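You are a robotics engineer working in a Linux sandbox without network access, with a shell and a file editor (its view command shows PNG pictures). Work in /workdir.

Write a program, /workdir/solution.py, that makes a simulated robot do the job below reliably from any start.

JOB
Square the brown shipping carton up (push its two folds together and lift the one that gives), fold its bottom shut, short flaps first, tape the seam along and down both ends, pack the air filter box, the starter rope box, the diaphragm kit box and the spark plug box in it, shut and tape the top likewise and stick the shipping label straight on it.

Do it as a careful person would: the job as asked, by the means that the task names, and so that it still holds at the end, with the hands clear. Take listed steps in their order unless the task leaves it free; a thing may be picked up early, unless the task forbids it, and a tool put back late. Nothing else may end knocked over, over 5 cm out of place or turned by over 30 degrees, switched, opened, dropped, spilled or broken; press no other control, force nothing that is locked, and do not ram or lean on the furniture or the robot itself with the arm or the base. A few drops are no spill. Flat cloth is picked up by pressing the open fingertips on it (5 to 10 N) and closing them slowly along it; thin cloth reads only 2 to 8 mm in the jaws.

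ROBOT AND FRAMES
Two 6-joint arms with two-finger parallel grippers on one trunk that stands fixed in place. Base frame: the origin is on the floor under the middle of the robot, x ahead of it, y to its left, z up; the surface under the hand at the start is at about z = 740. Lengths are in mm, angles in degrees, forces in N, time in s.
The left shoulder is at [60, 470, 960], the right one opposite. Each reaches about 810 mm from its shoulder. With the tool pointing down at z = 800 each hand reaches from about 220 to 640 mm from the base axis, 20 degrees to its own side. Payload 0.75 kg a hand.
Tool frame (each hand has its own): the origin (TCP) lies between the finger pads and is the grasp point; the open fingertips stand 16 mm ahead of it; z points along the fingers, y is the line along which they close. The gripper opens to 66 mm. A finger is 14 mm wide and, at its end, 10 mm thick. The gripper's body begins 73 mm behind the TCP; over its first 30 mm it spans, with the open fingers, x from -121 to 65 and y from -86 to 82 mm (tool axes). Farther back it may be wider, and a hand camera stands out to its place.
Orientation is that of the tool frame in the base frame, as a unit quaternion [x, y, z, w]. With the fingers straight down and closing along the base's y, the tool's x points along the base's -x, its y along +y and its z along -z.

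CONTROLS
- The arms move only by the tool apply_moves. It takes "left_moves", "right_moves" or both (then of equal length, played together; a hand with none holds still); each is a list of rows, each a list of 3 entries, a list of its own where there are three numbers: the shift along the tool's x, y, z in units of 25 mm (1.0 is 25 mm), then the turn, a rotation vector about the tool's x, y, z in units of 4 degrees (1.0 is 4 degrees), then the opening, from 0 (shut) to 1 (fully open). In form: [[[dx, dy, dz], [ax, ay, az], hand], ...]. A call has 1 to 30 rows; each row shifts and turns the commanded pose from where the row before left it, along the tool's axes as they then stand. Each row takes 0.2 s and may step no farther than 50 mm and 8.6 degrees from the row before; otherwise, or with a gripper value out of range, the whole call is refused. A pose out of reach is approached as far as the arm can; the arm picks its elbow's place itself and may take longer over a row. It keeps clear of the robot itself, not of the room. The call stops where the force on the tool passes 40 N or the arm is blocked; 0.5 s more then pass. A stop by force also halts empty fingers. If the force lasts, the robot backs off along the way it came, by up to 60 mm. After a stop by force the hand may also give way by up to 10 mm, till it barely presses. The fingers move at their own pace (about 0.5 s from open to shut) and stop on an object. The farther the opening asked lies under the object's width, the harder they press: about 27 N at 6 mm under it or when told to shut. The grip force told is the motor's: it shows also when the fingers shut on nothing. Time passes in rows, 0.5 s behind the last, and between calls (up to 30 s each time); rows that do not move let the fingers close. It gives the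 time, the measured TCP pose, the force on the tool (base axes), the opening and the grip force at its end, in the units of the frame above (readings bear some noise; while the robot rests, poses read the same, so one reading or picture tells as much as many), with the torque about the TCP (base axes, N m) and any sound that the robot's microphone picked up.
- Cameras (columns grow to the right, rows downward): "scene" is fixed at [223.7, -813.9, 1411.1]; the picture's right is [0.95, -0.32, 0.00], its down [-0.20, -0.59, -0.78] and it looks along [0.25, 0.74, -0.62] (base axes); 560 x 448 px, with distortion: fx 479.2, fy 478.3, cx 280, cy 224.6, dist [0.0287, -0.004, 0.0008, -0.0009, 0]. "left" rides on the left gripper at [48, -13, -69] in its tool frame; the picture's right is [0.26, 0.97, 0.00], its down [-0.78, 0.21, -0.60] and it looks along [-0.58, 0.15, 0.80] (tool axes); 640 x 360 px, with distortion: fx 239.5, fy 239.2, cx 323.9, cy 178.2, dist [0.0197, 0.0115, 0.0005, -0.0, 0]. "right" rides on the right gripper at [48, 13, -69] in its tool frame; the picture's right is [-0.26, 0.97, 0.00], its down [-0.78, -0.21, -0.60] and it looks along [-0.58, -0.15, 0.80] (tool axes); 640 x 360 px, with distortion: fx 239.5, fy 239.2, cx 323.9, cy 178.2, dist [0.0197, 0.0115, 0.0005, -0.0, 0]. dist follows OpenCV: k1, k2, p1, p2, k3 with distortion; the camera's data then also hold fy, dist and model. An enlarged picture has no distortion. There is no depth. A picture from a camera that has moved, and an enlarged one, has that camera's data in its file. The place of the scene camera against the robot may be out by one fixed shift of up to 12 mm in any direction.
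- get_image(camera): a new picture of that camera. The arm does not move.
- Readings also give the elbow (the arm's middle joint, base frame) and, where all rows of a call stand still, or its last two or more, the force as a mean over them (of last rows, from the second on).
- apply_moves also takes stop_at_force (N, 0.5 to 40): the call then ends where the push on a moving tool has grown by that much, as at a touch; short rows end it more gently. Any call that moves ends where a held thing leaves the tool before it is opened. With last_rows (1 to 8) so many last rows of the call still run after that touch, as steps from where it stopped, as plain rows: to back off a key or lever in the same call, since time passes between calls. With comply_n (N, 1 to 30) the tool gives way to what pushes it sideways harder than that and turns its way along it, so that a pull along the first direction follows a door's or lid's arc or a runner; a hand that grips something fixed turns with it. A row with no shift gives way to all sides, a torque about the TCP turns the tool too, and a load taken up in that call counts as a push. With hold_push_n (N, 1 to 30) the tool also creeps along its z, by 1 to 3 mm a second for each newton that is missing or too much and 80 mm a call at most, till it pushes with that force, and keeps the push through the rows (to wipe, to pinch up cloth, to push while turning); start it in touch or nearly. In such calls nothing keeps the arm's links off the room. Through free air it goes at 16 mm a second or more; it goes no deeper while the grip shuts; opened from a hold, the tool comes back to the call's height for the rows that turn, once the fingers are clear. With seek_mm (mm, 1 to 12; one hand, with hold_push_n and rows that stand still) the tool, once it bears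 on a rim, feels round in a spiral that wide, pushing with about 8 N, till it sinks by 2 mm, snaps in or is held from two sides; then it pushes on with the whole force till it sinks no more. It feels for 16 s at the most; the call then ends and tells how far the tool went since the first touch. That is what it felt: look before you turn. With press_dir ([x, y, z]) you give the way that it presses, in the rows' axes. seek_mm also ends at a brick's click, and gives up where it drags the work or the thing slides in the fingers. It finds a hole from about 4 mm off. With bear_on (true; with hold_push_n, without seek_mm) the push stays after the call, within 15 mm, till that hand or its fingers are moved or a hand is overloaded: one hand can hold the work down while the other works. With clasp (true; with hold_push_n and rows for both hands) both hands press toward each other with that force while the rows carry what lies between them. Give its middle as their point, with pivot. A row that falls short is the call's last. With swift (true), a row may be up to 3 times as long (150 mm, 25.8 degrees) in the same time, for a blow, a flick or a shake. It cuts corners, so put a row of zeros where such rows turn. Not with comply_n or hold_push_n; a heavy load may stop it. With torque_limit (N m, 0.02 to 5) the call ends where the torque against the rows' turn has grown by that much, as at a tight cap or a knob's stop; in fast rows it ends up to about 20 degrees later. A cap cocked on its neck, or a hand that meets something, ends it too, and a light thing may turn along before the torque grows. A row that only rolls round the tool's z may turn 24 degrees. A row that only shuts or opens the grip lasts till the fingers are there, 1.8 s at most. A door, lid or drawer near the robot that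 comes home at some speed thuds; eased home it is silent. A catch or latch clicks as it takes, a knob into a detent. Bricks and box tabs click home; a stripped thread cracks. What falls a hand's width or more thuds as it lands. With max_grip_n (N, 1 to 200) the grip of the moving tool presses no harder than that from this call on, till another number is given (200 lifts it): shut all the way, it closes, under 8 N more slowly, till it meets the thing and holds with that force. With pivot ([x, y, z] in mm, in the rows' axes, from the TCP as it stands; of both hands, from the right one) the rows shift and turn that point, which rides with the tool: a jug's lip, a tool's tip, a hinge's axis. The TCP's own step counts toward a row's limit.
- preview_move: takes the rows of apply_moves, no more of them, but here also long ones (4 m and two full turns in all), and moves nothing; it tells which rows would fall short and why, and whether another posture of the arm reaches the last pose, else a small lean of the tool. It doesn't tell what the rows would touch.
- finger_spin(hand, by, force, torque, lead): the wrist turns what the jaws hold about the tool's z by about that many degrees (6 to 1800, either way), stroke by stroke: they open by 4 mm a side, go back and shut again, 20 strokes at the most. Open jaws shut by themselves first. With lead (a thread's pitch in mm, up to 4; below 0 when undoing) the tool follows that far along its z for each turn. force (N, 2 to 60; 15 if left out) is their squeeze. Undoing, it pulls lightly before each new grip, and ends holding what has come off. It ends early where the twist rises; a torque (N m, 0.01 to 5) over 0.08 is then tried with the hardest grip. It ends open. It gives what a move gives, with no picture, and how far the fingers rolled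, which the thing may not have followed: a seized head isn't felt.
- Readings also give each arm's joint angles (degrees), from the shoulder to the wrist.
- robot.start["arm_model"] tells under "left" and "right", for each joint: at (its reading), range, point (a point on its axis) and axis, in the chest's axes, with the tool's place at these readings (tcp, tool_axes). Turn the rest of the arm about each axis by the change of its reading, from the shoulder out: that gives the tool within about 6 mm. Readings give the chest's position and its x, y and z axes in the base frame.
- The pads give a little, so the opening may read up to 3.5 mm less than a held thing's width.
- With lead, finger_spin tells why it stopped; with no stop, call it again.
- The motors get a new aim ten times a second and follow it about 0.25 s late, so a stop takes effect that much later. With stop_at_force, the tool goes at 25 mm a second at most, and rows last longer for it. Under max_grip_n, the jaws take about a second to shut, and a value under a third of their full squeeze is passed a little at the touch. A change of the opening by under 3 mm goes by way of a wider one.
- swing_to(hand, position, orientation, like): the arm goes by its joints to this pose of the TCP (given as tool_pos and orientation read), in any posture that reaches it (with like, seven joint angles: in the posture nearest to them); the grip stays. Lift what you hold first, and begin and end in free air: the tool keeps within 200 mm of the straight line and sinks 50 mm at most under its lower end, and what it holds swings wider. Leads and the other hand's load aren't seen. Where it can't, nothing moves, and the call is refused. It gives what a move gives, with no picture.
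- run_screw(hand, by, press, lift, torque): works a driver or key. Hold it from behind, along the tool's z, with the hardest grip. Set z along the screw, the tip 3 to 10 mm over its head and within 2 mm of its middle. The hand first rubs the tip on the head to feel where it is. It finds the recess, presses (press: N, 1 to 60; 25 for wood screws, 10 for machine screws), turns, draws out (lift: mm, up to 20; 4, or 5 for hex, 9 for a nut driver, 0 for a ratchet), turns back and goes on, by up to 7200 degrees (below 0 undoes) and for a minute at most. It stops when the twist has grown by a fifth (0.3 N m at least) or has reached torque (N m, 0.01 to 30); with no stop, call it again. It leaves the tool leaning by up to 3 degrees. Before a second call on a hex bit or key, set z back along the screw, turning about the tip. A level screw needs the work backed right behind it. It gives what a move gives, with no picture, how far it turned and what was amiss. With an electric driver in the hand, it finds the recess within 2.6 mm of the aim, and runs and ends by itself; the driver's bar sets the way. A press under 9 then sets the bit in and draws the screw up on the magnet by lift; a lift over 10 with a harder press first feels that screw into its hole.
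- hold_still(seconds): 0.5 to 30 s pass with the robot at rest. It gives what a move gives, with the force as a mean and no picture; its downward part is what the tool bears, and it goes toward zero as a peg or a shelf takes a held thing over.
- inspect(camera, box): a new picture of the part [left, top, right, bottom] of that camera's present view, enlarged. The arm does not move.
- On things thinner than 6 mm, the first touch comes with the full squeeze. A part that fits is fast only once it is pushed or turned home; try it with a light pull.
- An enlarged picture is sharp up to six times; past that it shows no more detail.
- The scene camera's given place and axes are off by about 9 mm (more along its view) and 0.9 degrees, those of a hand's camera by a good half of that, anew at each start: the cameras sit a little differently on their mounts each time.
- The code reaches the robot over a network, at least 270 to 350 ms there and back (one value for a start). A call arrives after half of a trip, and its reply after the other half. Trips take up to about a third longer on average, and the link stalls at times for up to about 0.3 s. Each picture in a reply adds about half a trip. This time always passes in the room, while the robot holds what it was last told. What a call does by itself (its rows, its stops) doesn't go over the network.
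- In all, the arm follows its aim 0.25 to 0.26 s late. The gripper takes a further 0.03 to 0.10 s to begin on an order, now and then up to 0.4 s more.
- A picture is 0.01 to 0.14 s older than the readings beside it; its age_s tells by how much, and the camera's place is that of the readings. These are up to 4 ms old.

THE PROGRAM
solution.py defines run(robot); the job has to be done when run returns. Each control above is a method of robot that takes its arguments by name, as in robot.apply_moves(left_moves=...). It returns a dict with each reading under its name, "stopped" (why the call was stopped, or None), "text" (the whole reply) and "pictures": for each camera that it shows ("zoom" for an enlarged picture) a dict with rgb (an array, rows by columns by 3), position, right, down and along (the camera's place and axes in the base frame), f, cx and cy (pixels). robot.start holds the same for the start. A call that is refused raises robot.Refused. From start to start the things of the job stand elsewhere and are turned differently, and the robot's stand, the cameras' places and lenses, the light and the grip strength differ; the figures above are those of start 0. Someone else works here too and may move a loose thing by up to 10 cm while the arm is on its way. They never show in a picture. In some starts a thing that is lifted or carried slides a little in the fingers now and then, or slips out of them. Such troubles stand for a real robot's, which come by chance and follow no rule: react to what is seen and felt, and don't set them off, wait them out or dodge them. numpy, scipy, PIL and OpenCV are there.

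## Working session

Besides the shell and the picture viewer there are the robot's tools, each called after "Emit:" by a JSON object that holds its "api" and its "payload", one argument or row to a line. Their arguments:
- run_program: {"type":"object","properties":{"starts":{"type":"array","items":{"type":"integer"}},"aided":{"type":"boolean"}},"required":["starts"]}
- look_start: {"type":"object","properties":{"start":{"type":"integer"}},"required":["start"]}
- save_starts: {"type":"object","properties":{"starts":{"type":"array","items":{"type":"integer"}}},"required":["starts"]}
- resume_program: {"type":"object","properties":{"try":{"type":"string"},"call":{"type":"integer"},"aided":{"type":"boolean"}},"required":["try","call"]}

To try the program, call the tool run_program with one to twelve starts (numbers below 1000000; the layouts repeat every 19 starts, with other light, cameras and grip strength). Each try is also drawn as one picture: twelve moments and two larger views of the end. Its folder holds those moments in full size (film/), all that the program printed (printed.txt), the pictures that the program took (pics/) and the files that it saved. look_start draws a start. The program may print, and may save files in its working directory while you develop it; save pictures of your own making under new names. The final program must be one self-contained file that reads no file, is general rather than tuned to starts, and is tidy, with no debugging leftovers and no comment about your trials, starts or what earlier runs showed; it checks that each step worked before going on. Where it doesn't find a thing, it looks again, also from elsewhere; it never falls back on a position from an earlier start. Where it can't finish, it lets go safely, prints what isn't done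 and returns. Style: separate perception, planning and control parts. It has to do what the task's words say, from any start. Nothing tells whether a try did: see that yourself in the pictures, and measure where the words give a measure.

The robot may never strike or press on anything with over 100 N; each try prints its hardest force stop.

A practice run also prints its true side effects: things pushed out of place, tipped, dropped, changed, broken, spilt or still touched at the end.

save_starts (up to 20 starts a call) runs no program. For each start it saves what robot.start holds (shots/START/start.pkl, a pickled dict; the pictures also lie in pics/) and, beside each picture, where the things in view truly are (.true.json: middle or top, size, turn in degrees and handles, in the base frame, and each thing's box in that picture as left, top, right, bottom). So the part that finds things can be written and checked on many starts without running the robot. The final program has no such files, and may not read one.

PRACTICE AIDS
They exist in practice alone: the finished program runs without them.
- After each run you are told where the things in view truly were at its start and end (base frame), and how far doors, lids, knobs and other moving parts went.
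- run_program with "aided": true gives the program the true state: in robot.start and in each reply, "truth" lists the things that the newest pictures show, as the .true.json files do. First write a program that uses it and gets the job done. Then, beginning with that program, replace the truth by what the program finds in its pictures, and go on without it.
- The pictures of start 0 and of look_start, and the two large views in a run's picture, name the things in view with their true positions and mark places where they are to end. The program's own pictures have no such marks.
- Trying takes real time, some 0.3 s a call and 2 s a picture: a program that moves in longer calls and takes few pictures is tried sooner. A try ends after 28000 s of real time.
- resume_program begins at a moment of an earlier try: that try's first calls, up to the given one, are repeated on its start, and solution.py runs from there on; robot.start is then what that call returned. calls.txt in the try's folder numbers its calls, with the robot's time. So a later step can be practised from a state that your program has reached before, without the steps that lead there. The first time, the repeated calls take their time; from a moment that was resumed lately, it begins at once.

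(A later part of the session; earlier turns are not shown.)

```bash
cd /workdir; cat src/f_job.py | sed -n 520,1010p
```

```text
        spot = planned(plan_sealing(arms, roll, self.carton.flaps, grip, self.space("carton")), "stand the carton for taping")
        aim = vec(*spot)
        for _ in range(4):
            at = self.carton.standing
            square = abs(self.carton.corner - 89) < 7
            if square and abs(self.carton.roll) == roll and all(can_seal(arms, at @ drift, grip) for drift in SEALING_DRIFTS):
                return
            self.bring(*aim, roll)
            aim -= 0.6 * np.clip(vec(*self.carton.pose.pos[:2], self.carton.pose.yaw) - spot, -12, 12)
        raise Failure("the carton does not come to stand where it can be taped")

    def turn_round(self):
        """Turns the standing carton end for end, far enough for its ends to change their names."""
        spots, roll = turning_spots(self.space("carton")), self.carton.roll
        for _ in range(5):
            yaws = [yaw for yaw in TURNS_ROUND if yaw > self.carton.pose.yaw + 6]
            if any(self.carry(*spot, yaw, roll) for yaw in yaws for spot in spots) and self.carton.pose.yaw < -100:
                return
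        raise Failure("the hands cannot turn the carton round")

    def turn_upright(self):
        """Turns the carton over in two quarter turns, and ends where it is packed."""
        self.see_carton()
        if abs(self.carton.roll) == 180:
            self.bring(*TURNING_SPOT, -90)
        self.bring(*PACKING_SPOT, 0)

    # ---- Flaps ----

    def shut_short_flaps(self):
        """Both hands fold the short flaps; the left one stays and holds them."""
        rig, at = self.rig, self.carton.standing
        self.go("left", at @ folding_left(-18).shifted(35 * UP), FULL_OPENING)
        self.go("right", at @ folding_right(-18).shifted(35 * UP), 0)
        rig.settle(*HANDS)
        self.expect_carton("left")
        angles = range(-18, 103, 10)
        rig.move(left=[at @ folding_left(a) for a in angles], right=[at @ folding_right(a) for a in angles], step=12)
        rig.move(left=[at @ holding_short(18)], step=5)
        rig.move(right=[at @ folding_right(102).shifted(by) for by in (vec(20, 0, 20), vec(110, 0, 70))], step=15)
        self.carton.set_upper(left=100.0, right=100.0)

    def shut_long_flaps(self, holding):
        """The right hand folds the near flap. The left one, if it is holding the short flaps, leaves them,
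        folds the far flap, and stays and holds both."""
        rig, at = self.rig, self.carton.standing

        def stroke(folding, out, first, force):
            pushes = [(a, min(1, (a - first) / 15) * (-out * cosd(a - 10) - UP * sind(a - 10))) for a in np.linspace(first, 90, 14)]
            return [(at @ folding(a), FOLD_FORCE * at.rot @ way) for a, way in pushes] + [(at @ folding(90), -force * UP)]

        first = min(self.carton.upper_angle("near"), 0) - 18
        self.go("right", at @ folding_near(first).shifted(-25 * Y), FULL_OPENING, vec(70, 30, 70, -39, 70, 0))
        rig.move(right=stroke(folding_near, -Y, first, 12), step=12)
        self.carton.set_upper(left=90.0, right=90.0, near=90.0)
        first = min(self.carton.upper_angle("far"), 0) - 18
        behind = [at @ folding_far(first).shifted(vec(-40, 10, height)) for height in (60, 0)]
        if holding:
            rig.move(left=[at @ holding_short(-20), at @ holding_short(-70).shifted(-40 * X), at @ holding_short(-100).shifted(-90 * X)], step=15)
        else:
            self.go("left", behind[0])
        rig.move(left=behind, openings={"left": STRADDLE})
        rig.move(left=stroke(folding_far, Y, first, HOLD_FORCE), step=12)
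        self.carton.set_upper(far=90.0)
        rig.move(right=[at @ folding_near(90).shifted(by) for by in (vec(0, -10, 10), vec(0, -50, 60))], step=15)

    def spread_long_flaps(self):
        """Bends both long flaps outward, so that a hand can reach into the carton."""
        rig, at = self.rig, self.carton.standing
        for hand in HANDS:
            self.go(hand, at @ spreading(hand, 15).shifted(50 * UP), 0)
        rig.settle(*HANDS)
        angles = [*range(15, -91, -10), -80, -60, -40]
        rig.move(**{hand: [at @ spreading(hand, a) for a in angles] for hand in HANDS}, step=12)
        rig.move(**{hand: [at @ spreading(hand, -15).shifted(50 * UP)] for hand in HANDS})
        self.carton.set_upper(near=-35.0, far=-35.0)

    # ---- The tape gun ----

    def hold_gun(self, hold):
        arm = self.rig.right
        arm.contact, arm.load, arm.weight = hold @ ROLLER, hold @ gun_points(), (hold @ GUN_MASS_CENTRE, GUN_WEIGHT)
        self.gun, self.gun_in_hand = None, hold

    def forget_gun(self, place):
        arm = self.rig.right
        arm.contact, arm.load, arm.weight = TIP * UP, (), None
        self.gun, self.gun_in_hand = place, None

    def choose_grip(self):
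        """Feels how hard the fingers squeeze."""
        self.rig.grip("right", 0, rows=6)
        self.taping_grip = FIRM_GRIP if self.rig.right.squeeze > FIRM_SQUEEZE else WEAK_GRIP

    def gun_slip(self):
        """Looks at the gun in the hand and gives how far its roller has slid since the last look. If far, it notes how it lies now."""
        if not self.holds("right", GUN_WIDTH):
            raise Failure("the tape gun is not in the hand")
        view, before = self.rig.look("right"), self.gun_in_hand
        slip = slip_between(self.gun_view, view, before)
        if slip is not None and slip <= self.slip_limit:
            return slip
        hold = find_held_gun(view, before)
        self.gun_view = view
        self.hold_gun(hold or before)
        return slip or (np.linalg.norm(hold @ ROLLER - before @ ROLLER) if hold else 1.5 * LEAST_SLIP)

    def lift_gun(self, grip, like=UPRIGHT_WRIST):
        rig, tool = self.rig, self.gun @ grip
        self.go("right", tool.advanced(-70), FULL_OPENING, like)
        rig.settle("right")
        if gone_from(rig.look("right"), [self.gun @ gun_reds()[0]]):
            raise Failure("the tape gun is no longer where it was")
        rig.move(right=[tool], step=15)
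        rig.grip("right", 0, rows=5)
        if not self.holds("right", GUN_WIDTH):
            raise Failure("the tape gun was missed")
        self.hold_gun(grip.inv())
        self.gun_view = rig.look("right")
        rig.move(right=[tool.shifted(30 * UP)], step=10)
        rig.move(right=[tool.shifted(110 * UP)])

    def put_gun_down(self, wished, like=UPRIGHT_WRIST):
        """Sets the gun down as near to the wished place as its lie in the hand allows."""
        rig = self.rig
        self.gun_slip()
        for _ in range(3):
            hold = self.gun_in_hand
            place, posture = planned(plan_putting(rig.right, hold, wished, like), "put the tape gun down")
            self.go("right", posture)
            rig.settle("right")
            self.gun_slip()
            if self.gun_in_hand is hold:
                break
        tool = place @ self.gun_in_hand.inv()
        rig.move(right=[tool.shifted(15 * UP)])
        rig.move(right=[tool], step=4)
        self.forget_gun(place)
        rig.grip("right", 50)
        rig.move(right=[tool.advanced(-70)], partly=True)

    def return_gun(self):
        """Gets the gun back to its place: from the hand, or from however it has fallen."""
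        arm = self.rig.right
        for _ in range(8):
            if self.gun_in_hand and self.gun_in_hand.rot[2, 2] < 0:
                self.tumbled.add("gun")
                self.put_gun_down(self.gun_home)
                if self.gun.gap(self.gun_home)[1] < 20:
                    self.tumbled.discard("gun")
            elif self.gun_in_hand:
                self.put_gun_down(*planned(plan_standing(arm, self.gun_in_hand, self.gun_home, self.space(arms=True)), "stand the tape gun up"))
            if "gun" not in self.tumbled:
                return
            self.see_fallen_gun()
            grip = plan_gun_grip(arm, self.gun, self.taping_grip, self.space(arms=True))
            if grip or abs(self.gun.rot[2, 2]) > 0.7:
                self.lift_gun(*planned(grip, "grip the fallen tape gun"))
            else:
                path, posture = planned(plan_tipping(arm, self.gun, self.space(arms=True)), "lay the tape gun down")
                self.go("right", path[0], 0, posture)
                self.rig.move(right=path, step=10)
        raise Failure("the tape gun does not come back to its place")

    def take_gun(self, ready):
        """Brings the gun to that pose, with the grip that the taping needs."""
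        self.return_gun()
        self.see_gun()
        if not self.gun_home or self.gun_home.gap(self.gun)[0] > 35:
            self.gun_home = self.gun
        self.lift_gun(self.taping_grip)
        if self.gun_slip() <= self.slip_limit:
            self.go("right", ready @ self.taping_grip, like=TAPING_START)
            if self.gun_slip() <= self.slip_limit:
                return self.hold_gun(self.taping_grip.inv())
        self.slip_limit += 3
        raise Failure("the tape gun has slid in the fingers")

    # ---- Tape ----

    def rolling(self, x, z, tilt, skew=0.0, push=np.zeros(3)):
        """The station that has the gun's roller there, in the standing carton's axes."""
        at = self.carton.standing
        return at @ gun_at(x, z, tilt, skew) @ self.taping_grip, at.rot @ push

    @property
    def roller(self):
        return self.carton.standing.inv() @ self.rig.right.touch

    def tape_right_end(self, skew):
        """Feels for the wall and rolls up it. Where the gun pries the fingers open, its roller stays behind them."""
        rig, key = self.rig, functools.partial(self.rolling, tilt=FIRST_TILT, skew=skew)
        low, press, width = LID - TAPE_LEG, -WALL_FORCE * X, rig.right.width
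        rig.move(right=[key(ROLLER_SIDE + 18, low)])
        rig.settle("right")
        rig.move(right=[key(ROLLER_SIDE, low), key(ROLLER_SIDE, low, push=press)], step=5)
        wall = self.roller[0] + 8 * max(rig.right.width - width - PRY, 0)
        rig.move(right=[key(wall, low, push=press), key(wall, LID - 5, push=press)], step=6)

    def tape_right_half(self, skew):
        """Rolls over the edge and along the seam, up to the left hand. Gives the height at which the roller runs."""
        rig, key, press = self.rig, self.rolling, -SEAM_FORCE * UP
        rig.move(right=[key(ROLLER_SIDE, LID, FIRST_TILT, skew, -1.5 * X), key(ROLLER_SIDE - 4, ROLLER_LID + 6, FIRST_TILT + 5, skew),
                        key(END - 15, ROLLER_LID + 3, -8, skew / 2)], step=6)
        rig.move(right=[key(END - 17, ROLLER_LID - 3, -8, skew / 2), key(END - 22, ROLLER_LID - 3, -8, skew / 2, press)], step=6)
        top = self.roller[2]
        rig.move(right=[key(END - 24, top, -8, skew / 2, press), key(30, top, 0, 0, press)], step=8)
        if self.roller[0] > 80:
            raise Failure("the tape gun is stuck on the carton")
        return top

    def tape_left_half(self, top):
        """Rolls on along the seam, while the left hand gets out of the way and goes on holding the flaps."""
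        rig, at = self.rig, self.carton.standing
        rig.move(left=[at @ folding_far(90).shifted(15 * UP), at @ holding_aside().shifted(20 * UP)], openings={"left": 0})
        rig.move(left=[(at @ holding_aside(), -4 * UP), (at @ holding_aside(), -HOLD_FORCE * UP)], step=6)
        rig.move(right=[self.rolling(-END + 35, top, 22, 0, -SEAM_FORCE * UP)], step=8)

    def tape_left_end(self, tilt):
        """Rolls over the edge, presses till the gun pries the fingers, and rolls down the wall."""
        rig, arm, key, press, top = self.rig, self.rig.right, self.rolling, -SEAM_FORCE * UP, self.roller[2]

        def roll_to(x, z):
            """The shoulder cannot lift out here, so the gun is tilted further instead."""
            for more in np.arange(0, 25, 0.5):
                posture = arm.solve(key(x, z, tilt + more)[0])
                if posture is not None and posture[SHOULDER] >= arm.aim[SHOULDER]:
                    return rig.move(right=[key(x, z, tilt + more)], step=5, partly=True)

        rig.move(right=[key(-END, top, 32, 0, press), key(2 - ROLLER_SIDE, top - 2, tilt - 8, 0, press / 3),
                        key(-ROLLER_SIDE, top - 16, tilt - 2)], step=6, turn=4)
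        for outside in -ROLLER_SIDE - np.arange(0, 22, 7):
            rig.move(right=[key(outside, top - 24, tilt)], step=6, partly=True)
            if self.roller[2] < top - 16:
                break
        else:
            raise Failure("the tape gun does not get over the carton's edge")
        width, level = arm.width, self.roller[2]
        for wall in outside + np.arange(14, 40, 5):
            roll_to(wall, level)
            if arm.width > width + PRY:
                break
        roll_to(wall, top - TAPE_LEG)
        roll_to(self.roller[0] - 4, top - TAPE_LEG)

    def leave_lid(self):
        """The left hand lets go of the flaps."""
        hold, axes = self.rig.left.goal, self.carton.standing.rot
        self.rig.move(left=[hold.shifted(axes @ by) for by in (vec(0, 0, 0), vec(0, 8, 10), vec(-15, 45, 45))], step=12)
        self.rest("left")

    def withdraw_gun(self):
        """Takes the gun off the left wall, which cuts the tape."""
        arm = self.rig.right
        way = [arm.aim] + gun_exit(arm.aim)
        self.rig.play({"right": [q for a, b in zip(way, way[1:]) for q in joint_line("right", a, b, step=25)]})

    def raise_gun(self):
        """Takes the gun off the lid, which cuts the tape."""
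        hold, axes = self.rig.right.goal, self.carton.standing.rot
        self.rig.move(right=[hold.shifted(axes @ by) for by in (vec(0, 0, 0), vec(5, 0, 25), vec(60, 0, 60))], step=10, partly=True)

    def tape_seam(self, bare):
        """Takes the gun, rolls a strip up the right wall and on over the bare stretches, and puts it back.

        Only a firm grip can press the gun against the left wall.
        """
        at, free, self.slip_limit = self.carton.standing, functools.partial(self.free_hand, "right"), LEAST_SLIP
        skew, tilt = planned(plan_taping(self.rig.right, at, self.taping_grip), "get the tape gun round the carton")
        self.persist(functools.partial(self.take_gun, at @ gun_at(ROLLER_SIDE + 30, LID - TAPE_LEG + 25, FIRST_TILT, skew)), free, tries=6)
        self.tape_right_end(skew)
        top = self.tape_right_half(skew)
        if bare != {"right end"}:
            self.tape_left_half(top)
        if "left end" in bare and self.taping_grip is FIRM_GRIP:
            self.tape_left_end(tilt)
            self.leave_lid()
            self.withdraw_gun()
        else:
            self.raise_gun()
            self.leave_lid()
        self.persist(self.return_gun, free)

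    def bare_stretches(self):
        """The stretches of the upper seam that lack tape. Each end reaches from 55 mm off the middle to 28 mm down its wall."""
        if self.carton.upper_angle("near") < 80:
            return {"left end", "middle", "right end"}
        views, at = self.see_carton(), self.carton.standing

        def lid_lacks(first, last):
            return lacks_tape(views, at @ seam_points(first, last), UP, at.rot @ Y, any)

        def wall_lacks(hand, out):
            points = at @ leg_points(out)
            turn = bearing(at.rot @ -out) - bearing(points[-1] - shoulder(hand))
            close = self.look_at(hand, points[-1], 230, 32, turn) or self.look_at(hand, points[-1], 300, 45, turn)
            self.rest(hand)
            return lacks_tape([close] if close else views, points, at.rot @ out, at.rot @ Y, all)

        lacking = {"middle": lid_lacks(-55, 55), "left end": lid_lacks(-104, -55) or wall_lacks("left", -X),
                   "right end": lid_lacks(55, 104) or wall_lacks("right", X)}
        return {name for name in lacking if lacking[name]}

    def lay_strip(self, bare):
        """Folds and holds the flaps, tapes, and gives the stretches that are still bare."""
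        untouched = self.carton.upper_angle("near") < 25
        if untouched:
            self.shut_short_flaps()
        self.shut_long_flaps(holding=untouched)
        self.see_carton(("right",))
        self.tape_seam(bare)
        return self.bare_stretches()

    def seal(self, roll):
        """Shuts and tapes the end that is up when the carton is rolled so.

        Where the strip does not get down the left wall, the carton is turned round for a second one.
        """
        if not self.taping_grip:
            self.choose_grip()
        self.see_carton()
        self.bring_to_seal(roll)
        bare = self.bare_stretches()
        if bare - {"left end"}:
            bare = self.lay_strip(bare)
        if bare == {"left end"}:
            self.turn_round()
            self.bring_to_seal(roll)
            bare = self.lay_strip({"right end"})
        if bare:
            raise Failure("the tape is missing on the " + " and the ".join(sorted(bare)))

    # ---- The label ----

    def peel_label(self):
        rig, arm = self.rig, self.rig.right
        self.rest("left")
        self.label = self.search("the label", functools.partial(find_label, near=self.label.pos), [self.label.pos], ("right",), 250)
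        roll, posture = planned(plan_pinch(arm, self.label, self.space("feeder")), "pinch the label")
        path = peeling(self.label, roll)
        self.go("right", path[0].advanced(-40), 50, like=posture)
        rig.settle("right")
        rig.move(right=path[:1], step=8)
        rig.grip("right", 0, rows=5)
        self.label_roll, arm.load = roll, HELD_LABEL
        rig.move(right=path[1:-1], step=5)
        rig.move(right=path[-1:], step=10)
        if find_label(rig.look("right"), near=self.label.pos):
            self.label_roll, arm.load = None, ()
            raise Failure("the label has not come off its backing")

    def dab(self, places, lane=LABEL_LANE, stay=False):
        """The left hand presses the label on at these places along the lid."""
        at, press, keys = self.carton.standing, -DAB_FORCE * UP, []
        for x in places:
            up, down = at @ dabbing(x, 7, lane), at @ dabbing(x, 0, lane)
            keys += [up, up, down, (down, press), (down, press), down, up]
        self.rig.move(left=keys[:-2] if stay else keys)

    def lay_label(self):
        """The right hand lays the label along the lid, and the left one presses it on and takes it over."""
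        rig, at = self.rig, self.carton.standing

        def held(*places):
            return [at @ laying(self.label_roll, x, height) for x, height in places]

        self.go("left", at @ dabbing(-130, 70), 40)
        self.go("right", held((35, 100))[0], like=rig.right.aim)
        rig.settle("right")
        self.expect_carton("left")
        rig.move(right=held((35, 66), (47, 45), (56, 18)), step=6)
        rig.move(left=[at @ dabbing(-48, 25)])
        rig.settle("left")
        self.dab((-48, -37, -26, -15, 5), stay=True)
        rig.grip("right", 10, rows=3)
        self.label_roll, rig.right.load, retreat = None, (), held((70, 18), (95, 22), (140, 70))
        rig.move(right=retreat[:2], step=5)
        rig.move(right=retreat[2:])
        rig.move(left=[at @ dabbing(5), at @ dabbing(5, 7), at @ dabbing(10, 20)])
        self.dab(range(16, 53, 9))
        rig.move(left=[at @ dabbing(40, 30), at @ dabbing(-100, 90)], step=10)

    def stick_label(self):
        self.see_carton()
        if not self.label_roll:
            if np.abs(vec(*self.carton.pose.pos[:2], self.carton.pose.yaw) - LABELLING_SPOT).max() > 20:
                self.bring(*LABELLING_SPOT, 0)
            self.peel_label()
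        self.lay_label()
        self.check_label()

    def check_label(self):
        self.see_carton()
        at = self.carton.standing
        lid = at @ (LID * UP)
        label = self.search("the label on the carton", functools.partial(find_label, near=lid, level=lid[2] + 2), [lid], HANDS, 280)
        if abs(wrap(label.yaw - at.yaw, 90)) > 6:
            raise Failure("the label is askew")

    # ---- Mishaps ----

    def free_hand(self, hand):
        """Gets a hand clear after a mishap. It keeps what it holds, and what it has lost is looked for under it."""
        rig, arm = self.rig, self.rig.arms[hand]
        if hand == "left" and self.box_in_hand and not self.holds("left", 2 * self.box_in_hand[1][1]):
            self.lose_box(*self.box_in_hand[:2])
        if hand == "right" and self.gun_in_hand and not self.holds("right", GUN_WIDTH):
            gun = arm.pose @ self.gun_in_hand
            self.forget_gun(on_table(*gun.pos[:2], gun.yaw, GUN_LEVEL))
            self.tumbled.add("gun")
        if not (self.box_in_hand if hand == "left" else self.gun_in_hand or self.label_roll):
            arm.contact = TIP * UP
            rig.grip(hand, min(max(arm.opening, arm.width + 8), FULL_OPENING), rows=2)
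        if self.space().clearance(arm, arm.aim) < 25 and arm.strain(arm.aim) < MOST_STRAIN:
            back = arm.goal.advanced(-15).shifted(10 * UP)
            rig.move(**{hand: [back, back.shifted(50 * UP)]}, step=10, partly=True)

    def recover(self):
        """Gets both hands clear after a mishap, with what they hold put down."""
        for hand in HANDS:
            with contextlib.suppress(Failure):
                self.free_hand(hand)
        if self.carton and self.carton.roll != -90:
            self.guesses += self.carton.sprung_back()
        if self.box_in_hand:
            self.put_box_down()
        self.rest("left")
        if self.gun_in_hand and self.rig.right.strain(self.rig.right.aim) >= MOST_STRAIN:
            self.withdraw_gun()
        self.return_gun()
        self.rest("right")

    def persist(self, step, recover=None, tries=4):
        """Does a step, and after a mishap gets clear and tries it again."""
        for tries_left in reversed(range(tries)):
            try:
                return step()
            except MISHAPS as mishap:
                print(f"Mishap: {mishap}.")
                for _ in range(3):
                    with contextlib.suppress(*MISHAPS):
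                        (recover or self.recover)()
                        break
                if not tries_left:
                    raise

    def let_go(self, hand):
        """Sets what a hand still holds down on whatever is under it, and takes the hand away."""
        rig, arm, space = self.rig, self.rig.arms[hand], self.space()
        if len(arm.load):
            way = [arm.goal.shifted(-depth * UP) for depth in range(0, 500, 5)]
            free = list(itertools.takewhile(lambda q: space.clearance(arm, q) > 0, arm.trace(way, partly=True)))
            with contextlib.suppress(Failure):
                rig.play({hand: [arm.aim] + free[::2] + free[-1:]})
            rig.grip(hand, FULL_OPENING)
            arm.load, arm.weight = (), None
            rig.move(**{hand: [arm.goal.advanced(-70)]}, partly=True)
        self.rest(hand)

    def steps(self):
        """The job's steps in their order, each with what it gets done."""
        return [("calibrating the arms", self.calibrate_arms),
                ("finding the things", self.survey),
                ("making room", self.clear_boxes),
                ("squaring the carton up", self.square_up),
                ("shutting and taping the bottom", functools.partial(self.seal, 180)),
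                ("turning the carton upright", self.turn_upright),
                ("opening the top wide", self.spread_long_flaps),
                *((f"packing the {name}", functools.partial(self.pack, name)) for name in BOXES),
                ("shutting and taping the top", functools.partial(self.seal, 0)),
                ("sticking the label on", self.stick_label),
                ("getting the hands clear", functools.partial(self.rest, *HANDS))]


def run(robot):
    job = Job(Rig(robot))
    steps = job.steps()
    for k, (_, step) in enumerate(steps):
        try:
            job.persist(step)
        except MISHAPS:
            for hand in HANDS:
                with contextlib.suppress(*MISHAPS):
                    job.let_go(hand)
            print("Not done: " + "; ".join(name for name, _ in steps[k:]) + ".")
            return
    print("Done: the carton is packed, taped and labelled.")
```

```bash
cd /workdir; grep -n -i "heard" runs/078_start57/log.txt | tail -8 | cut -c1-200; grep -c . runs/078_start57/log.txt; cat dev/h.py | head -120; ls runs/078_start57/pics | tail -12
```

```text
353
"""development harness"""
import pickle,os,sys,time,glob
import numpy as np
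np.set_printoptions(precision=1,suppress=True,linewidth=200)
import lib
from lib import *
DRY=False
class Counted:
    def __init__(s,robot,n=0):
        s._r=robot; s.heard=[]; s.n=n; s.start=robot.start; s.Refused=robot.Refused; s.truth={}; s._t(robot.start); s.log=open('log.txt','a')
    def _t(s,r):
        for t in r.get('truth',[]) or []: s.truth[t['name'].replace('brown shipping carton ','').replace('brown shipping ','')]=t
        s.fresh={t['name'].replace('brown shipping carton ','').replace('brown shipping ','') for t in r.get('truth',[]) or []}
    def __getattr__(s,k):
        f=getattr(s._r,k)
        def g(**kw):
            s.n+=1
            try: r=f(**kw)
            except s.Refused as e:
                s.log.write(f"#{s.n} {k} REFUSED {e} {str(kw)[:300]}\n"); s.log.flush(); print('REFUSED',s.n,k,str(e)[:200]); raise
            s._t(r)
            if 'left_tool_pos' in r:
                o={a:b for a,b in kw.items() if not a.endswith('_moves')}
                s.log.write(f"#{s.n} {k} {o} rows={[len(kw[a]) for a in kw if a.endswith('_moves')]} t={r['t']} L{r['left_tool_pos']} F{r['left_contact_force']} w{r['left_width']} R{r['right_tool_pos']} F{r['right_contact_force']} w{r['right_width']} stop={r['stopped']} q{[round(a) for h in HANDS for a in np.delete(r[h+'_joint angles'],2)]} g{r['left_finger_force']},{r['right_finger_force']}\n")
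                extra=[l for l in r['text'].split('\n') if not l.startswith(('left_','right_','chest','t:','truth')) and l.strip() and 'joints allow' not in l]
                if any('out of reach' in l for l in extra): print('SHORT',s.n,[l for l in extra if 'out of reach' in l][0][-110:])
                s.heard+=[f'{s.n}:'+l[7:] for l in extra if l.startswith('heard')]
                if extra: s.log.write('   '+' | '.join(extra)[:600]+'\n')
            else: s.log.write(f"#{s.n} {k} {kw}\n")
            s.log.flush()
            return r
        return g
def checkpoint(rig,name,**state):
    rig.wait(0.5); rb=rig.robot; rig.robot=None; rep=rig.reply; rig.reply=None
    pickle.dump(dict(rig=rig,n=rb.n,t=rep['t'],state=state,truth=rb.truth),open(f'ck_{name}.pkl','wb')); rig.robot=rb; rig.reply=rep
    print('CK',name,os.path.basename(os.getcwd()),'call',rb.n,'t',rep['t'])
def begin(robot,name='*'):
    """fresh rig, or that of the checkpoint that matches the resumed moment"""
    if robot.start['t']<0.01: return Rig(Counted(robot)),None
    st=os.path.basename(os.getcwd()).split('_')[1]
    for f in sorted(glob.glob(f'/workdir/runs/*_{st}*/ck_{name}.pkl'),reverse=True):
        d=pickle.load(open(f,'rb'))
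        if abs(d['t']-robot.start['t'])<40 and all(np.abs(d['rig'].arms[h].read.pos-robot.start[h+'_tool_pos']).max()<4.0 for h in HANDS):
            rig=d['rig']
            for a in rig.arms.values():
                for k,v in vars(Arm(a.hand,robot.start)).items(): a.__dict__.setdefault(k,v)
                if a.push is None: a.push=np.zeros(3)
            rig.sounds=[]
            rig.robot=Counted(robot,d['n']); rig.robot.truth={**d['truth'],**rig.robot.truth}; rig.take(robot.start); print('resumed',f[14:]); return rig,d['state']
    raise SystemExit(f"no checkpoint at t={robot.start['t']}")
def keep(name,view,rig=None):
    sm=view.smooth; view.smooth=None; view.__dict__.pop("masks",None)
    if rig: view.truth={k:rig.robot.truth[k] for k in rig.robot.fresh}
    pickle.dump(view,open(name+'.view','wb')); view.smooth=sm; return view
def load(f):
    v=pickle.load(open(f,'rb')); v.smooth=cv2.GaussianBlur(v.rgb.astype(np.float32),(0,0),0.6); return v
def show(rig,tag='',hs=HANDS):
    for h in hs:
        a=rig.arms[h]; print(f"{tag} t={rig.reply['t']} {h[0]} p{a.pose.pos} d{a.pose.pos-a.goal.pos} r{rotvec_of(a.pose.rot@a.goal.rot.T)} F{a.force} w{a.width}",rig.reply['stopped'] or '')
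def angles(rig):
    T=rig.robot.truth; o=[]
    for k in ('right wall','left wall','back wall'):
        if k in rig.robot.fresh: o.append(f"{k[0]}W={T[k]['now']:.0f}")
    for e in ('bottom','top'):
        o.append(e[0].upper()+'['+' '.join(f"{s[0]}{T[f'{s} {e} flap']['now']:.0f}" for s in ('left','right','front','back') if f'{s} {e} flap' in rig.robot.fresh)+']')
    c=T.get('carton')
    if c: o.append(f"c{[int(v) for v in c['centre']]} y{c['yaw']:.0f} t{c['tilt']}"+('' if 'carton' in rig.robot.fresh else '?'))
    return ' '.join(o)
def zoom(rig,hand,v,p,half=53):
    c=v.project(p); c=np.clip(c,(half,half*9/16),(640-half,360-half*9/16)); return rig.look(hand,[c[0]-half,c[1]-half*9/16,c[0]+half,c[1]+half*9/16])
def gun_truth(rig):
    g=rig.robot.truth['red tape gun']; return g
def true_carton(rig,look=True):
    """carton from truth: any walls in view"""
    if look: rig.look('scene')
    T=rig.robot.truth; fr=rig.robot.fresh; pts=[]
    names={'front':'carton','left':'left wall','right':'right wall','back':'back wall'}
    th=[(180-T[n]['now'] if w=='back' else T[n]['now']) for w,n in names.items() if n in fr and w!='front']
    flaps={(w,e):T[f'{w} {en} flap']['now'] for w in WALLS for e,en in((BOTTOM,'bottom'),(TOP,'top')) if f'{w} {en} flap' in T}
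    c=Carton(Pose(),np.mean(th) if th else 90,flaps); Pn=c.panels()
    for w,n in names.items():
        if n in fr: pts.append((Pn[w][0].pos,T[n]['centre']))
        for e,en in((BOTTOM,'bottom'),(TOP,'top')):
            n=f'{w} {en} flap'
            if n in fr: pts+= [(Pn[w,e][0].pos,T[n]['centre']),(c.flap(w,e).pos,T[n]['pivot'])]
    A,B=np.array(pts,float).transpose(1,0,2); R=Rotation.align_vectors(B-B.mean(0),A-A.mean(0))[0].as_matrix()
    c.pose=Pose(B.mean(0)-R@A.mean(0),R); c.rms=np.abs(c.pose@A-B).max(); return c
def tell(c):
    R=c.pose.rot; return f"K{c.pose.pos.round().astype(int)} y{c.pose.yaw:.0f} Z{np.round(R[:2,2]*57.3).astype(int)} c{c.corner:.0f} "+' '.join(f"{'BT'[e>0]}[{' '.join(f'{c.flaps[w,e]:.0f}' for w in WALLS)}]" for e in(BOTTOM,TOP))
def heard(rig):
    h,rig.robot.heard=rig.robot.heard,[]; return ' '.join(h)
def cal14():
    d=pickle.load(open('/workdir/runs/056_start14/ck_lspot.pkl','rb')); C={h:d['rig'].arms[h].calibration for h in HANDS}; V={}
    for f in glob.glob('/workdir/runs/008_start14/*.view'):
        v=load(f); v.pose=C[v.hand].camera(v.told,v.read,v.joints); V[os.path.basename(f)[:-5]]=v
    return V
def dots(im,v,pts,col=(255,255,0),s=1):
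    for p in v.project(np.reshape(pts,(-1,3))):
        if np.abs(p).max()<3000: cv2.circle(im,tuple(((p+.5)*s).astype(int).tolist()),1,col,-1)
def edges_of(pose,half,n=12):
    c=corners(np.asarray(half,float)); return pose@np.concatenate([np.linspace(c[i],c[i^k],n) for i in range(8) for k in(1,2,4) if i<i^k])
def sheet(ims,cols,size=None):
    if size: ims=[cv2.resize(i,size,interpolation=cv2.INTER_AREA) for i in ims]
    ims=list(ims)+[ims[0]*0]*(-len(ims)%cols); cv2.imwrite('/workdir/v/a.png',cv2.vconcat([cv2.hconcat(ims[k:k+cols]) for k in range(0,len(ims),cols)]))
350_scene.json
350_scene.png
357_scene.json
357_scene.png
367_scene.json
367_scene.png
374_scene.json
374_scene.png
382_scene.json
382_scene.png
390_scene.json
390_scene.png
```

```bash
cd /workdir; cat src/d_control.py
```

```text
# ======================================================================================
# Control
# ======================================================================================

# The joints' stiffness (N m a degree), their friction (degrees), and the sag and added friction
# (degrees) that come with each metre of the arm's overhang.
STIFFNESS = vec(1.3, 4.6, 4.8, 0.65, 1.5, 0.15)
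FRICTION = vec(0.17, 0.12, 0.34, 0.2, 0.22, 0.19)
SAG, LOAD_FRICTION = vec(0, 1.22, 0.85, 2.72, 1.35, 0), vec(0, 0.77, 0.24, 0, 0, 0)
SHOULDER, ELBOW, WRIST = 1, 2, 4
ARM_WEIGHT, SHOULDER_TORQUE, MOST_STRAIN = 10.5, 15.0, 0.975
ROW_STEP, ROW_TURN, ROWS_PER_CALL = 49.0, 8.4, 30


class Stopped(Failure):
    """The robot ended a move early."""


class Arm:
    """One arm: takes true poses and turns them into rows for the robot."""

    def __init__(self, hand, start):
        self.hand, self.calibration = hand, Calibration(hand)
        self.update(start)
        self.ordered = self.read          # the pose that the robot has been told
        self.aim = self.joints.copy()     # the true joint angles that are wanted
        self.lean = np.zeros(6)           # the share of each joint's friction that the order makes up for
        self.trim = np.zeros(6)           # what the order adds for sag that the model misses
        self.contact = TIP * UP           # the point, in tool axes, with which it pushes
        self.push = np.zeros(3)           # the force with which it pushes there
        self.weight = None                # a held thing's centre of mass in tool axes, and its weight
        self.load = ()                    # points on the held thing, in tool axes
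        self.opening = min(self.width, FULL_OPENING)

    def update(self, reply):
        def value(name):
            return reply[f"{self.hand}_{name}"]

        self.read = Pose(value("tool_pos"), Rotation.from_quat(value("orientation")).as_matrix())
        self.joints = np.delete(np.array(value("joint angles"), float), 2)
        self.force = np.array(reply.get(f"{self.hand}_mean force", value("contact_force")), float)
        self.width, self.squeeze = float(value("width")), float(value("finger_force"))

    def set_calibration(self, calibration):
        self.aim = self.aim + calibration.joint_zero - self.calibration.joint_zero
        self.calibration = calibration

    def pose_at(self, q):
        return forward(self.hand, q).shifted(self.calibration.base_shift)

    @property
    def pose(self):
        """Where the tool truly is."""
        return self.calibration.tool(self.read, self.joints)

    @property
    def touch(self):
        """Where the point with which it pushes truly is."""
        return self.pose @ self.contact

    @property
    def goal(self):
        """Where the tool is wanted."""
        return self.pose_at(self.aim)

    def solve(self, pose, near=None, room=1.5):
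        """True joint angles for a true pose, or None."""
        near = self.aim if near is None else near
        found = [q for q in postures(self.hand, pose.shifted(-self.calibration.base_shift))
                 if joint_room(q - self.calibration.joint_zero) >= room]
        return min(found, key=lambda q: np.abs(q - near)[3:].sum(), default=None)

    def trace(self, path, near=None, room=1.5, partly=False):
        """Joint angles along a path of poses. Where a pose is out of reach or the wrist would flip,
        it gives None, or with partly it stays at the last pose that it reaches."""
        track = [self.aim if near is None else near]
        for pose in path:
            q = self.solve(pose, track[-1], room)
            if q is None or np.abs(q - track[-1]).max() > 70:
                return (track + track[-1:] * len(path))[1:len(path) + 1] if partly else None
            track.append(q)
        return track[1:]

    def burden(self, q):
        """For each joint, the arm's own overhang (m) and the torque that a held thing asks."""
        elbow, wrist, tool = arm_points(self.hand, q)
        overhang = sum(joint_torques(self.hand, q, point, weight * UP) * (np.arange(6) < count)
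                       for point, weight, count in ((elbow, 0.8, 2), (wrist, 1.0, 3), (tool.pos, 0.7, 6)))
        middle, weight = self.weight or (np.zeros(3), 0.0)
        return overhang, joint_torques(self.hand, q, tool @ middle, weight * UP)

    def strain(self, q):
        """The torque that the shoulder bears, as a part of the most that it can lift."""
        overhang, held = self.burden(q)
        return -(ARM_WEIGHT * overhang[SHOULDER] + held[SHOULDER]) / SHOULDER_TORQUE

    def order_for(self, q, last):
        """The pose to order so that the joints, with their sag and friction, go from last to q."""
        self.lean = np.where(np.abs(q - last) > 0.1, np.sign(q - last), self.lean)
        self.aim = q
        overhang, held = self.burden(q)
        motors = q - self.calibration.joint_zero + self.trim + SAG * overhang
        motors += self.lean * (FRICTION + LOAD_FRICTION * np.abs(overhang))
        motors += (held + joint_torques(self.hand, q, forward(self.hand, q) @ self.contact, self.push)) / STIFFNESS
        return forward(self.hand, np.clip(motors, JOINT_RANGE[:, 0] + 0.3, JOINT_RANGE[:, 1] - 0.3))

    def rows_needed(self, start, goal):
        """A strained shoulder and a nearly straight elbow can only move slowly."""
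        return max((start[SHOULDER] - goal[SHOULDER]) / (1.0 if self.strain(start) > 0.9 else 6.0),
                   abs(goal[ELBOW] - start[ELBOW]) / np.interp(start[ELBOW], (40, 90), (2.5, 9.0)))

    def row_to(self, pose):
        step = self.ordered.inv() @ pose
        self.ordered = pose
        return [(step.pos / 25).tolist(), (rotvec_of(step.rot) / 4).tolist(), float(np.clip(self.opening / FULL_OPENING, 0, 1))]

    @property
    def stand(self):
        """The true joint angles."""
        q = self.solve(self.pose, self.joints, room=-30)
        return self.joints + self.calibration.joint_zero if q is None else q


class Rig:
    """Both arms, the cameras and the microphone."""

    def __init__(self, robot):
        self.robot = robot
        self.arms = {hand: Arm(hand, robot.start) for hand in HANDS}
        self.left, self.right = self.arms["left"], self.arms["right"]
        self.reply, self.sounds = robot.start, []

    def take(self, reply):
        self.reply = reply
        for arm in self.arms.values():
            arm.update(reply)
        for sounds in re.findall(r"^heard: (.*)$", reply["text"], re.MULTILINE):
            self.sounds += re.findall(r"\w+", sounds)
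        return reply

    def play(self, tracks, openings=None, pushes=None, **options):
        """Runs joint tracks together, each with its pushes; all three go by hand.

        A stop also slackens the other arm, so that is told its order again. After a stop by
        force of an arm that is stretched out, where friction reads as force, it goes on.
        """
        for hand, opening in (openings or {}).items():
            self.arms[hand].opening = opening
        count = max(len(track) for track in tracks.values())
        stations = [{self.arms[hand]: (track[min(k, len(track) - 1)], pushes[hand][k] if pushes else np.zeros(3))
                     for hand, track in tracks.items()} for k in range(count)]
        for _ in range(4):
            stopped, reached = self.send(stations, options)
            if not stopped:
                return
            stations = stations[reached:]
            for arm in self.arms.values():
                if arm.hand not in tracks:
                    self.send([{arm: (arm.aim, arm.push)}], {})
            if "passed its limit" not in stopped or all(arm.aim[ELBOW] > 80 for arm in stations[0]):
                break
        raise Stopped(stopped)

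    def send(self, stations, options):
        """Sends the rows for the stations. Gives the reason of a stop, or None, and the station it was bound for."""
        arms = list(stations[0])
        orders, bound_for = {arm: [arm.ordered] for arm in arms}, [0]
        last = {arm: arm.aim if arm.push.any() else arm.stand for arm in arms}
        for k, station in enumerate(stations):
            ends, parts = {}, 1
            for arm, (q, push) in station.items():
                slow, arm.push = arm.rows_needed(arm.aim, q), push
                ends[arm] = arm.order_for(q, last[arm])
                last[arm] = np.where(np.abs(q - last[arm]) > 0.1, q, last[arm])
                parts = max(parts, int(max(slow, *np.divide(orders[arm][-1].gap(ends[arm]), (ROW_STEP, ROW_TURN)))) + 1)
            bound_for += [k] * parts
            for arm in arms:
                orders[arm] += [orders[arm][-1].toward(ends[arm], part / parts) for part in range(1, parts + 1)]
        for first in range(0, len(bound_for) - 1, ROWS_PER_CALL):
            moves = {f"{arm.hand}_moves": [arm.row_to(pose) for pose in orders[arm][first + 1:first + 1 + ROWS_PER_CALL]]
                     for arm in arms}
            try:
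                reply = self.take(self.robot.apply_moves(**moves, **options))
            except self.robot.Refused as refusal:
                for arm in arms:
                    arm.ordered, arm.aim = orders[arm][first], arm.stand
                raise Stopped(str(refusal)) from None
            stopped = reply["stopped"] or next((f"{key}: {reply[key]}" for key in reply if "out of reach" in key), None)
            if stopped:
                row = re.search(r"row (\d+)", stopped)
                k = min(first + (int(row.group(1)) if row else ROWS_PER_CALL), len(bound_for) - 1)
                for arm in self.arms.values():
                    arm.ordered = arm.read if "measured one" in stopped else orders[arm][k] if arm in arms else arm.ordered
                for arm in arms:
                    arm.aim, arm.push = arm.stand, np.zeros(3)
                return stopped, bound_for[k]
        return None, len(stations)

    def swing(self, hand, q):
        """A short move by the joints, through free air. It tells the order outright, where rows only tell changes.

        The robot refuses some poses, so it offers others near it.
        """
        arm, nudges = self.arms[hand], (np.zeros(6), vec(0, 0, -3, 0, 0, 0), vec(2, 0, 0, 9, 0, -9), vec(-2, -2, 0, -9, 0, 9))
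        for goal in (q + size * nudge for size in (1, 2) for nudge in nudges):
            order = arm.order_for(goal, arm.stand)
            with contextlib.suppress(self.robot.Refused):
                reply = self.take(self.robot.swing_to(hand=hand, position=order.pos.tolist(), like=np.insert(goal, 2, 0).tolist(),
                                                      orientation=Rotation.from_matrix(order.rot).as_quat().tolist()))
                arm.ordered = order
                if reply["stopped"]:
                    arm.ordered, arm.aim = arm.read, arm.stand
                    raise Stopped(reply["stopped"])
                return
        arm.aim = arm.stand
        self.play({hand: [q]})

    def travel(self, hand, track, opening=None):
        """Runs a joint track through free air. Rows cannot steer a nearly straight wrist, so it swings across there."""
        openings = None if opening is None else {hand: opening}
        stretches = [(straight, list(part)) for straight, part in itertools.groupby(track, key=lambda q: abs(q[WRIST]) < 13)]
        for k, (straight, part) in enumerate(stretches):
            if not straight:
                self.play({hand: part}, openings)
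            else:
                for q in part[5:-2:6] + [stretches[k + 1][1][0] if k + 1 < len(stretches) else part[-1]]:
                    self.swing(hand, q)
        if stretches[-1][0]:
            self.play({hand: track[-1:]}, openings)

    def move(self, step=20.0, turn=6.0, openings=None, partly=False, **stations):
        """Moves the named hands together along straight lines through their stations.

        A station is a pose, or a pose and the force with which the hand pushes there.
        """
        keys = {hand: [(self.arms[hand].goal, self.arms[hand].push)] +
                [key if isinstance(key, tuple) else (key, np.zeros(3)) for key in stations[hand]] for hand in stations}
        paths, pushes = {hand: [] for hand in keys}, {hand: [] for hand in keys}
        for k in range(1, len(next(iter(keys.values())))):
            count = max(len(line(keys[hand][k - 1][0], keys[hand][k][0], step=step, turn=turn)) for hand in keys)
            for hand in keys:
                (start, before), (end, after) = keys[hand][k - 1:k + 1]
                paths[hand] += [start.toward(end, part / count) for part in range(1, count + 1)]
                pushes[hand] += list(np.linspace(before, after, count + 1)[1:])
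        tracks = {hand: self.arms[hand].trace(path, partly=partly) for hand, path in paths.items()}
        for hand, track in tracks.items():
            if track is None:
                raise Failure(f"the {hand} hand cannot reach along its way to {paths[hand][-1].pos.round()}")
        self.play(tracks, openings, pushes)

    def grip(self, hand, opening, rows=4, **options):
        """Opens or shuts the fingers and gives their opening."""
        arm = self.arms[hand]
        self.play({hand: [arm.aim] * rows}, {hand: opening}, {hand: [arm.push] * rows}, **options)
        return arm.width

    def settle(self, *hands, within=1.5, tries=3):
        """In free air, trims the orders till the tools are where they are wanted."""
        for _ in range(tries):
            off = [self.arms[h] for h in hands if max(np.divide(self.arms[h].pose.gap(self.arms[h].goal), (1, 0.5))) > within]
            if not off:
                return
            for arm in off:
                arm.trim = arm.trim + 0.6 * np.clip(arm.aim - arm.stand, -3, 3)
            self.play({arm.hand: [arm.aim] for arm in off})

    def wait(self, seconds):
        self.take(self.robot.hold_still(seconds=seconds))

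    def look(self, hand):
        """A new picture of the hand's camera, with its calibrated pose."""
        view, arm = View(self.robot.get_image(camera=hand)["pictures"][hand]), self.arms[hand]
        view.hand, view.read, view.joints, view.tool, view.opening = hand, arm.read, arm.joints, arm.pose, arm.width
        view.pose = arm.calibration.camera(view.told, arm.read, arm.joints)
        return view
```

```bash
cd /workdir; for r in 075_start66 075_start74 076_start57 076_start66 077_start48 077_start66 078_start57 078_start76; do echo $r $(grep -c "heard" runs/$r/log.txt) $(grep -c "^#" runs/$r/log.txt); done; sed -n 288,300p runs/078_start57/log.txt | cut -c1-250; grep -n "heard" runs/077_start66/log.txt | cut -c1-100 | head -70
```

```text
075_start66 24 555
075_start74 20 748
076_start57 32 1083
076_start66 23 897
077_start48 22 818
077_start66 44 1093
078_start57 0 353
078_start76 0 305
#288 apply_moves {} rows=[27] t=679.8 L[400.5, 2.7, 942.6] F[0.0, 0.6, 20.8] w35.8 R[476.1, -298.2, 1041.8] F[4.5, 4.0, -9.6] w21.8 stop=None q[48, 23, 95, 46, 22, 126, 31, 6, 139, -158, 68, 12] g0.1,20.6
#289 get_image {'camera': 'right'}
#290 apply_moves {} rows=[4] t=682.0 L[400.5, 2.7, 942.6] F[-0.1, -0.1, 21.0] w35.8 R[472.1, -288.6, 976.0] F[-2.4, -1.5, -1.4] w21.8 stop=None q[48, 23, 95, 46, 22, 126, 34, 20, 140, -157, 82, 16] g0.0,20.6
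#291 apply_moves {} rows=[1] t=683.0 L[400.5, 2.7, 942.6] F[-0.5, 0.3, 20.9] w35.8 R[473.4, -287.8, 975.5] F[-3.6, -3.0, -1.6] w21.8 stop=None q[48, 23, 95, 46, 22, 126, 34, 20, 139, -157, 82, 16] g0.1,20.9
#292 apply_moves {} rows=[1] t=684.2 L[400.5, 2.7, 942.6] F[0.0, 0.3, 21.1] w35.8 R[474.0, -287.3, 971.7] F[-3.7, -1.9, -2.6] w21.8 stop=None q[48, 23, 95, 46, 22, 126, 34, 21, 139, -157, 82, 16] g0.0,21.1
#293 apply_moves {} rows=[1] t=685.3 L[400.5, 2.7, 942.6] F[0.8, 1.1, 21.2] w35.8 R[474.9, -289.6, 971.9] F[3.5, 2.9, -9.0] w21.8 stop=None q[48, 23, 95, 46, 22, 126, 33, 21, 139, -157, 81, 16] g0.0,21.4
#294 apply_moves {} rows=[5] t=687.1 L[400.7, 2.8, 942.6] F[-0.3, -0.2, 20.9] w35.8 R[469.4, -270.3, 972.1] F[-1.1, -5.4, -3.2] w22.1 stop=None q[48, 23, 95, 46, 22, 126, 37, 21, 138, -154, 81, 15] g0.1,21.2
#295 apply_moves {} rows=[6] t=689.2 L[400.7, 2.8, 942.6] F[-0.8, -0.1, 21.5] w35.8 R[468.2, -268.8, 998.6] F[3.7, 0.3, -9.6] w22.1 stop=None q[48, 23, 95, 46, 22, 126, 37, 15, 138, -153, 76, 13] g0.0,20.4
#296 apply_moves {} rows=[6] t=691.3 L[400.7, 2.9, 942.6] F[-0.3, 0.2, 20.3] w35.8 R[468.9, -268.9, 1026.3] F[-1.0, -1.8, -10.9] w22.1 stop=None q[48, 23, 95, 46, 22, 126, 37, 10, 138, -152, 71, 10] g0.0,20.6
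#297 apply_moves {} rows=[6] t=693.3 L[400.7, 2.9, 942.6] F[-0.3, 1.0, 20.6] w35.8 R[468.6, -268.6, 1054.2] F[1.4, -2.1, -10.0] w22.1 stop=None q[48, 23, 95, 46, 22, 126, 38, 5, 137, -151, 66, 7] g0.0,20.9
#298 get_image {'camera': 'scene'}
#299 apply_moves {} rows=[1] t=694.9 L[400.7, 2.9, 942.6] F[-0.3, 1.0, 21.4] w35.9 R[474.1, -288.4, 1054.1] F[3.7, 2.8, -7.9] w21.9 stop=None q[48, 23, 95, 46, 22, 126, 34, 4, 138, -154, 65, 9] g0.0,20.8
#300 apply_moves {} rows=[6] t=696.9 L[400.8, 2.9, 942.6] F[-0.4, 0.6, 20.9] w35.9 R[479.2, -308.8, 956.8] F[-3.3, -0.6, -1.0] w21.9 stop=None q[48, 23, 95, 46, 22, 126, 30, 23, 140, -158, 84, 26] g0.0,20.9
291:   heard: rip
295:   heard: snap, rip
297:   heard: rip, rip
301:   heard: rip, rip, rip
309:   heard: snap
365:   heard: rip
367:   heard: rip
370:   heard: rip
372:   heard: rip
374:   heard: rip
377:   heard: rip, rip, rip
385:   heard: snap
540:   heard: rip
544:   heard: snap, rip
546:   heard: rip, rip
549:   heard: snap
609:   heard: rip
611:   heard: rip
614:   heard: rip
616:   heard: rip, rip
620:   heard: rip, rip, rip
628:   heard: snap
850:   heard: rip
852:   heard: snap, rip, snap, rip
855:   heard: snap, rip
857:   heard: rip, rip
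861:   heard: rip, rip, rip
869:   heard: snap
931:   heard: rip
933:   heard: snap, rip
936:   heard: snap, rip
938:   heard: rip, rip
942:   heard: rip, rip, rip
950:   heard: snap
1013:   heard: rip
1016:   heard: snap, rip
1018:   heard: rip, rip
1022:   heard: rip, rip, rip
1030:   heard: snap
1095:   heard: rip, snap, rip
1098:   heard: snap, rip
1100:   heard: rip, rip
1104:   heard: rip, rip, rip
1112:   heard: snap
```

```bash
cd /workdir; python3 - <<'E'
import cv2,glob,numpy as np
fs=sorted(glob.glob('runs/078_start57/pics/*_scene.png'))[-8:]
print(fs)
ims=[cv2.resize(cv2.imread(f)[90:330,130:430],None,fx=1.6,fy=1.6,interpolation=cv2.INTER_CUBIC) for f in fs]
cv2.imwrite('v/a.png',cv2.vconcat([cv2.hconcat(ims[:4]),cv2.hconcat(ims[4:])]))
E
```

```text
['runs/078_start57/pics/336_scene.png', 'runs/078_start57/pics/343_scene.png', 'runs/078_start57/pics/350_scene.png', 'runs/078_start57/pics/357_scene.png', 'runs/078_start57/pics/367_scene.png', 'runs/078_start57/pics/374_scene.png', 'runs/078_start57/pics/382_scene.png', 'runs/078_start57/pics/390_scene.png']
```

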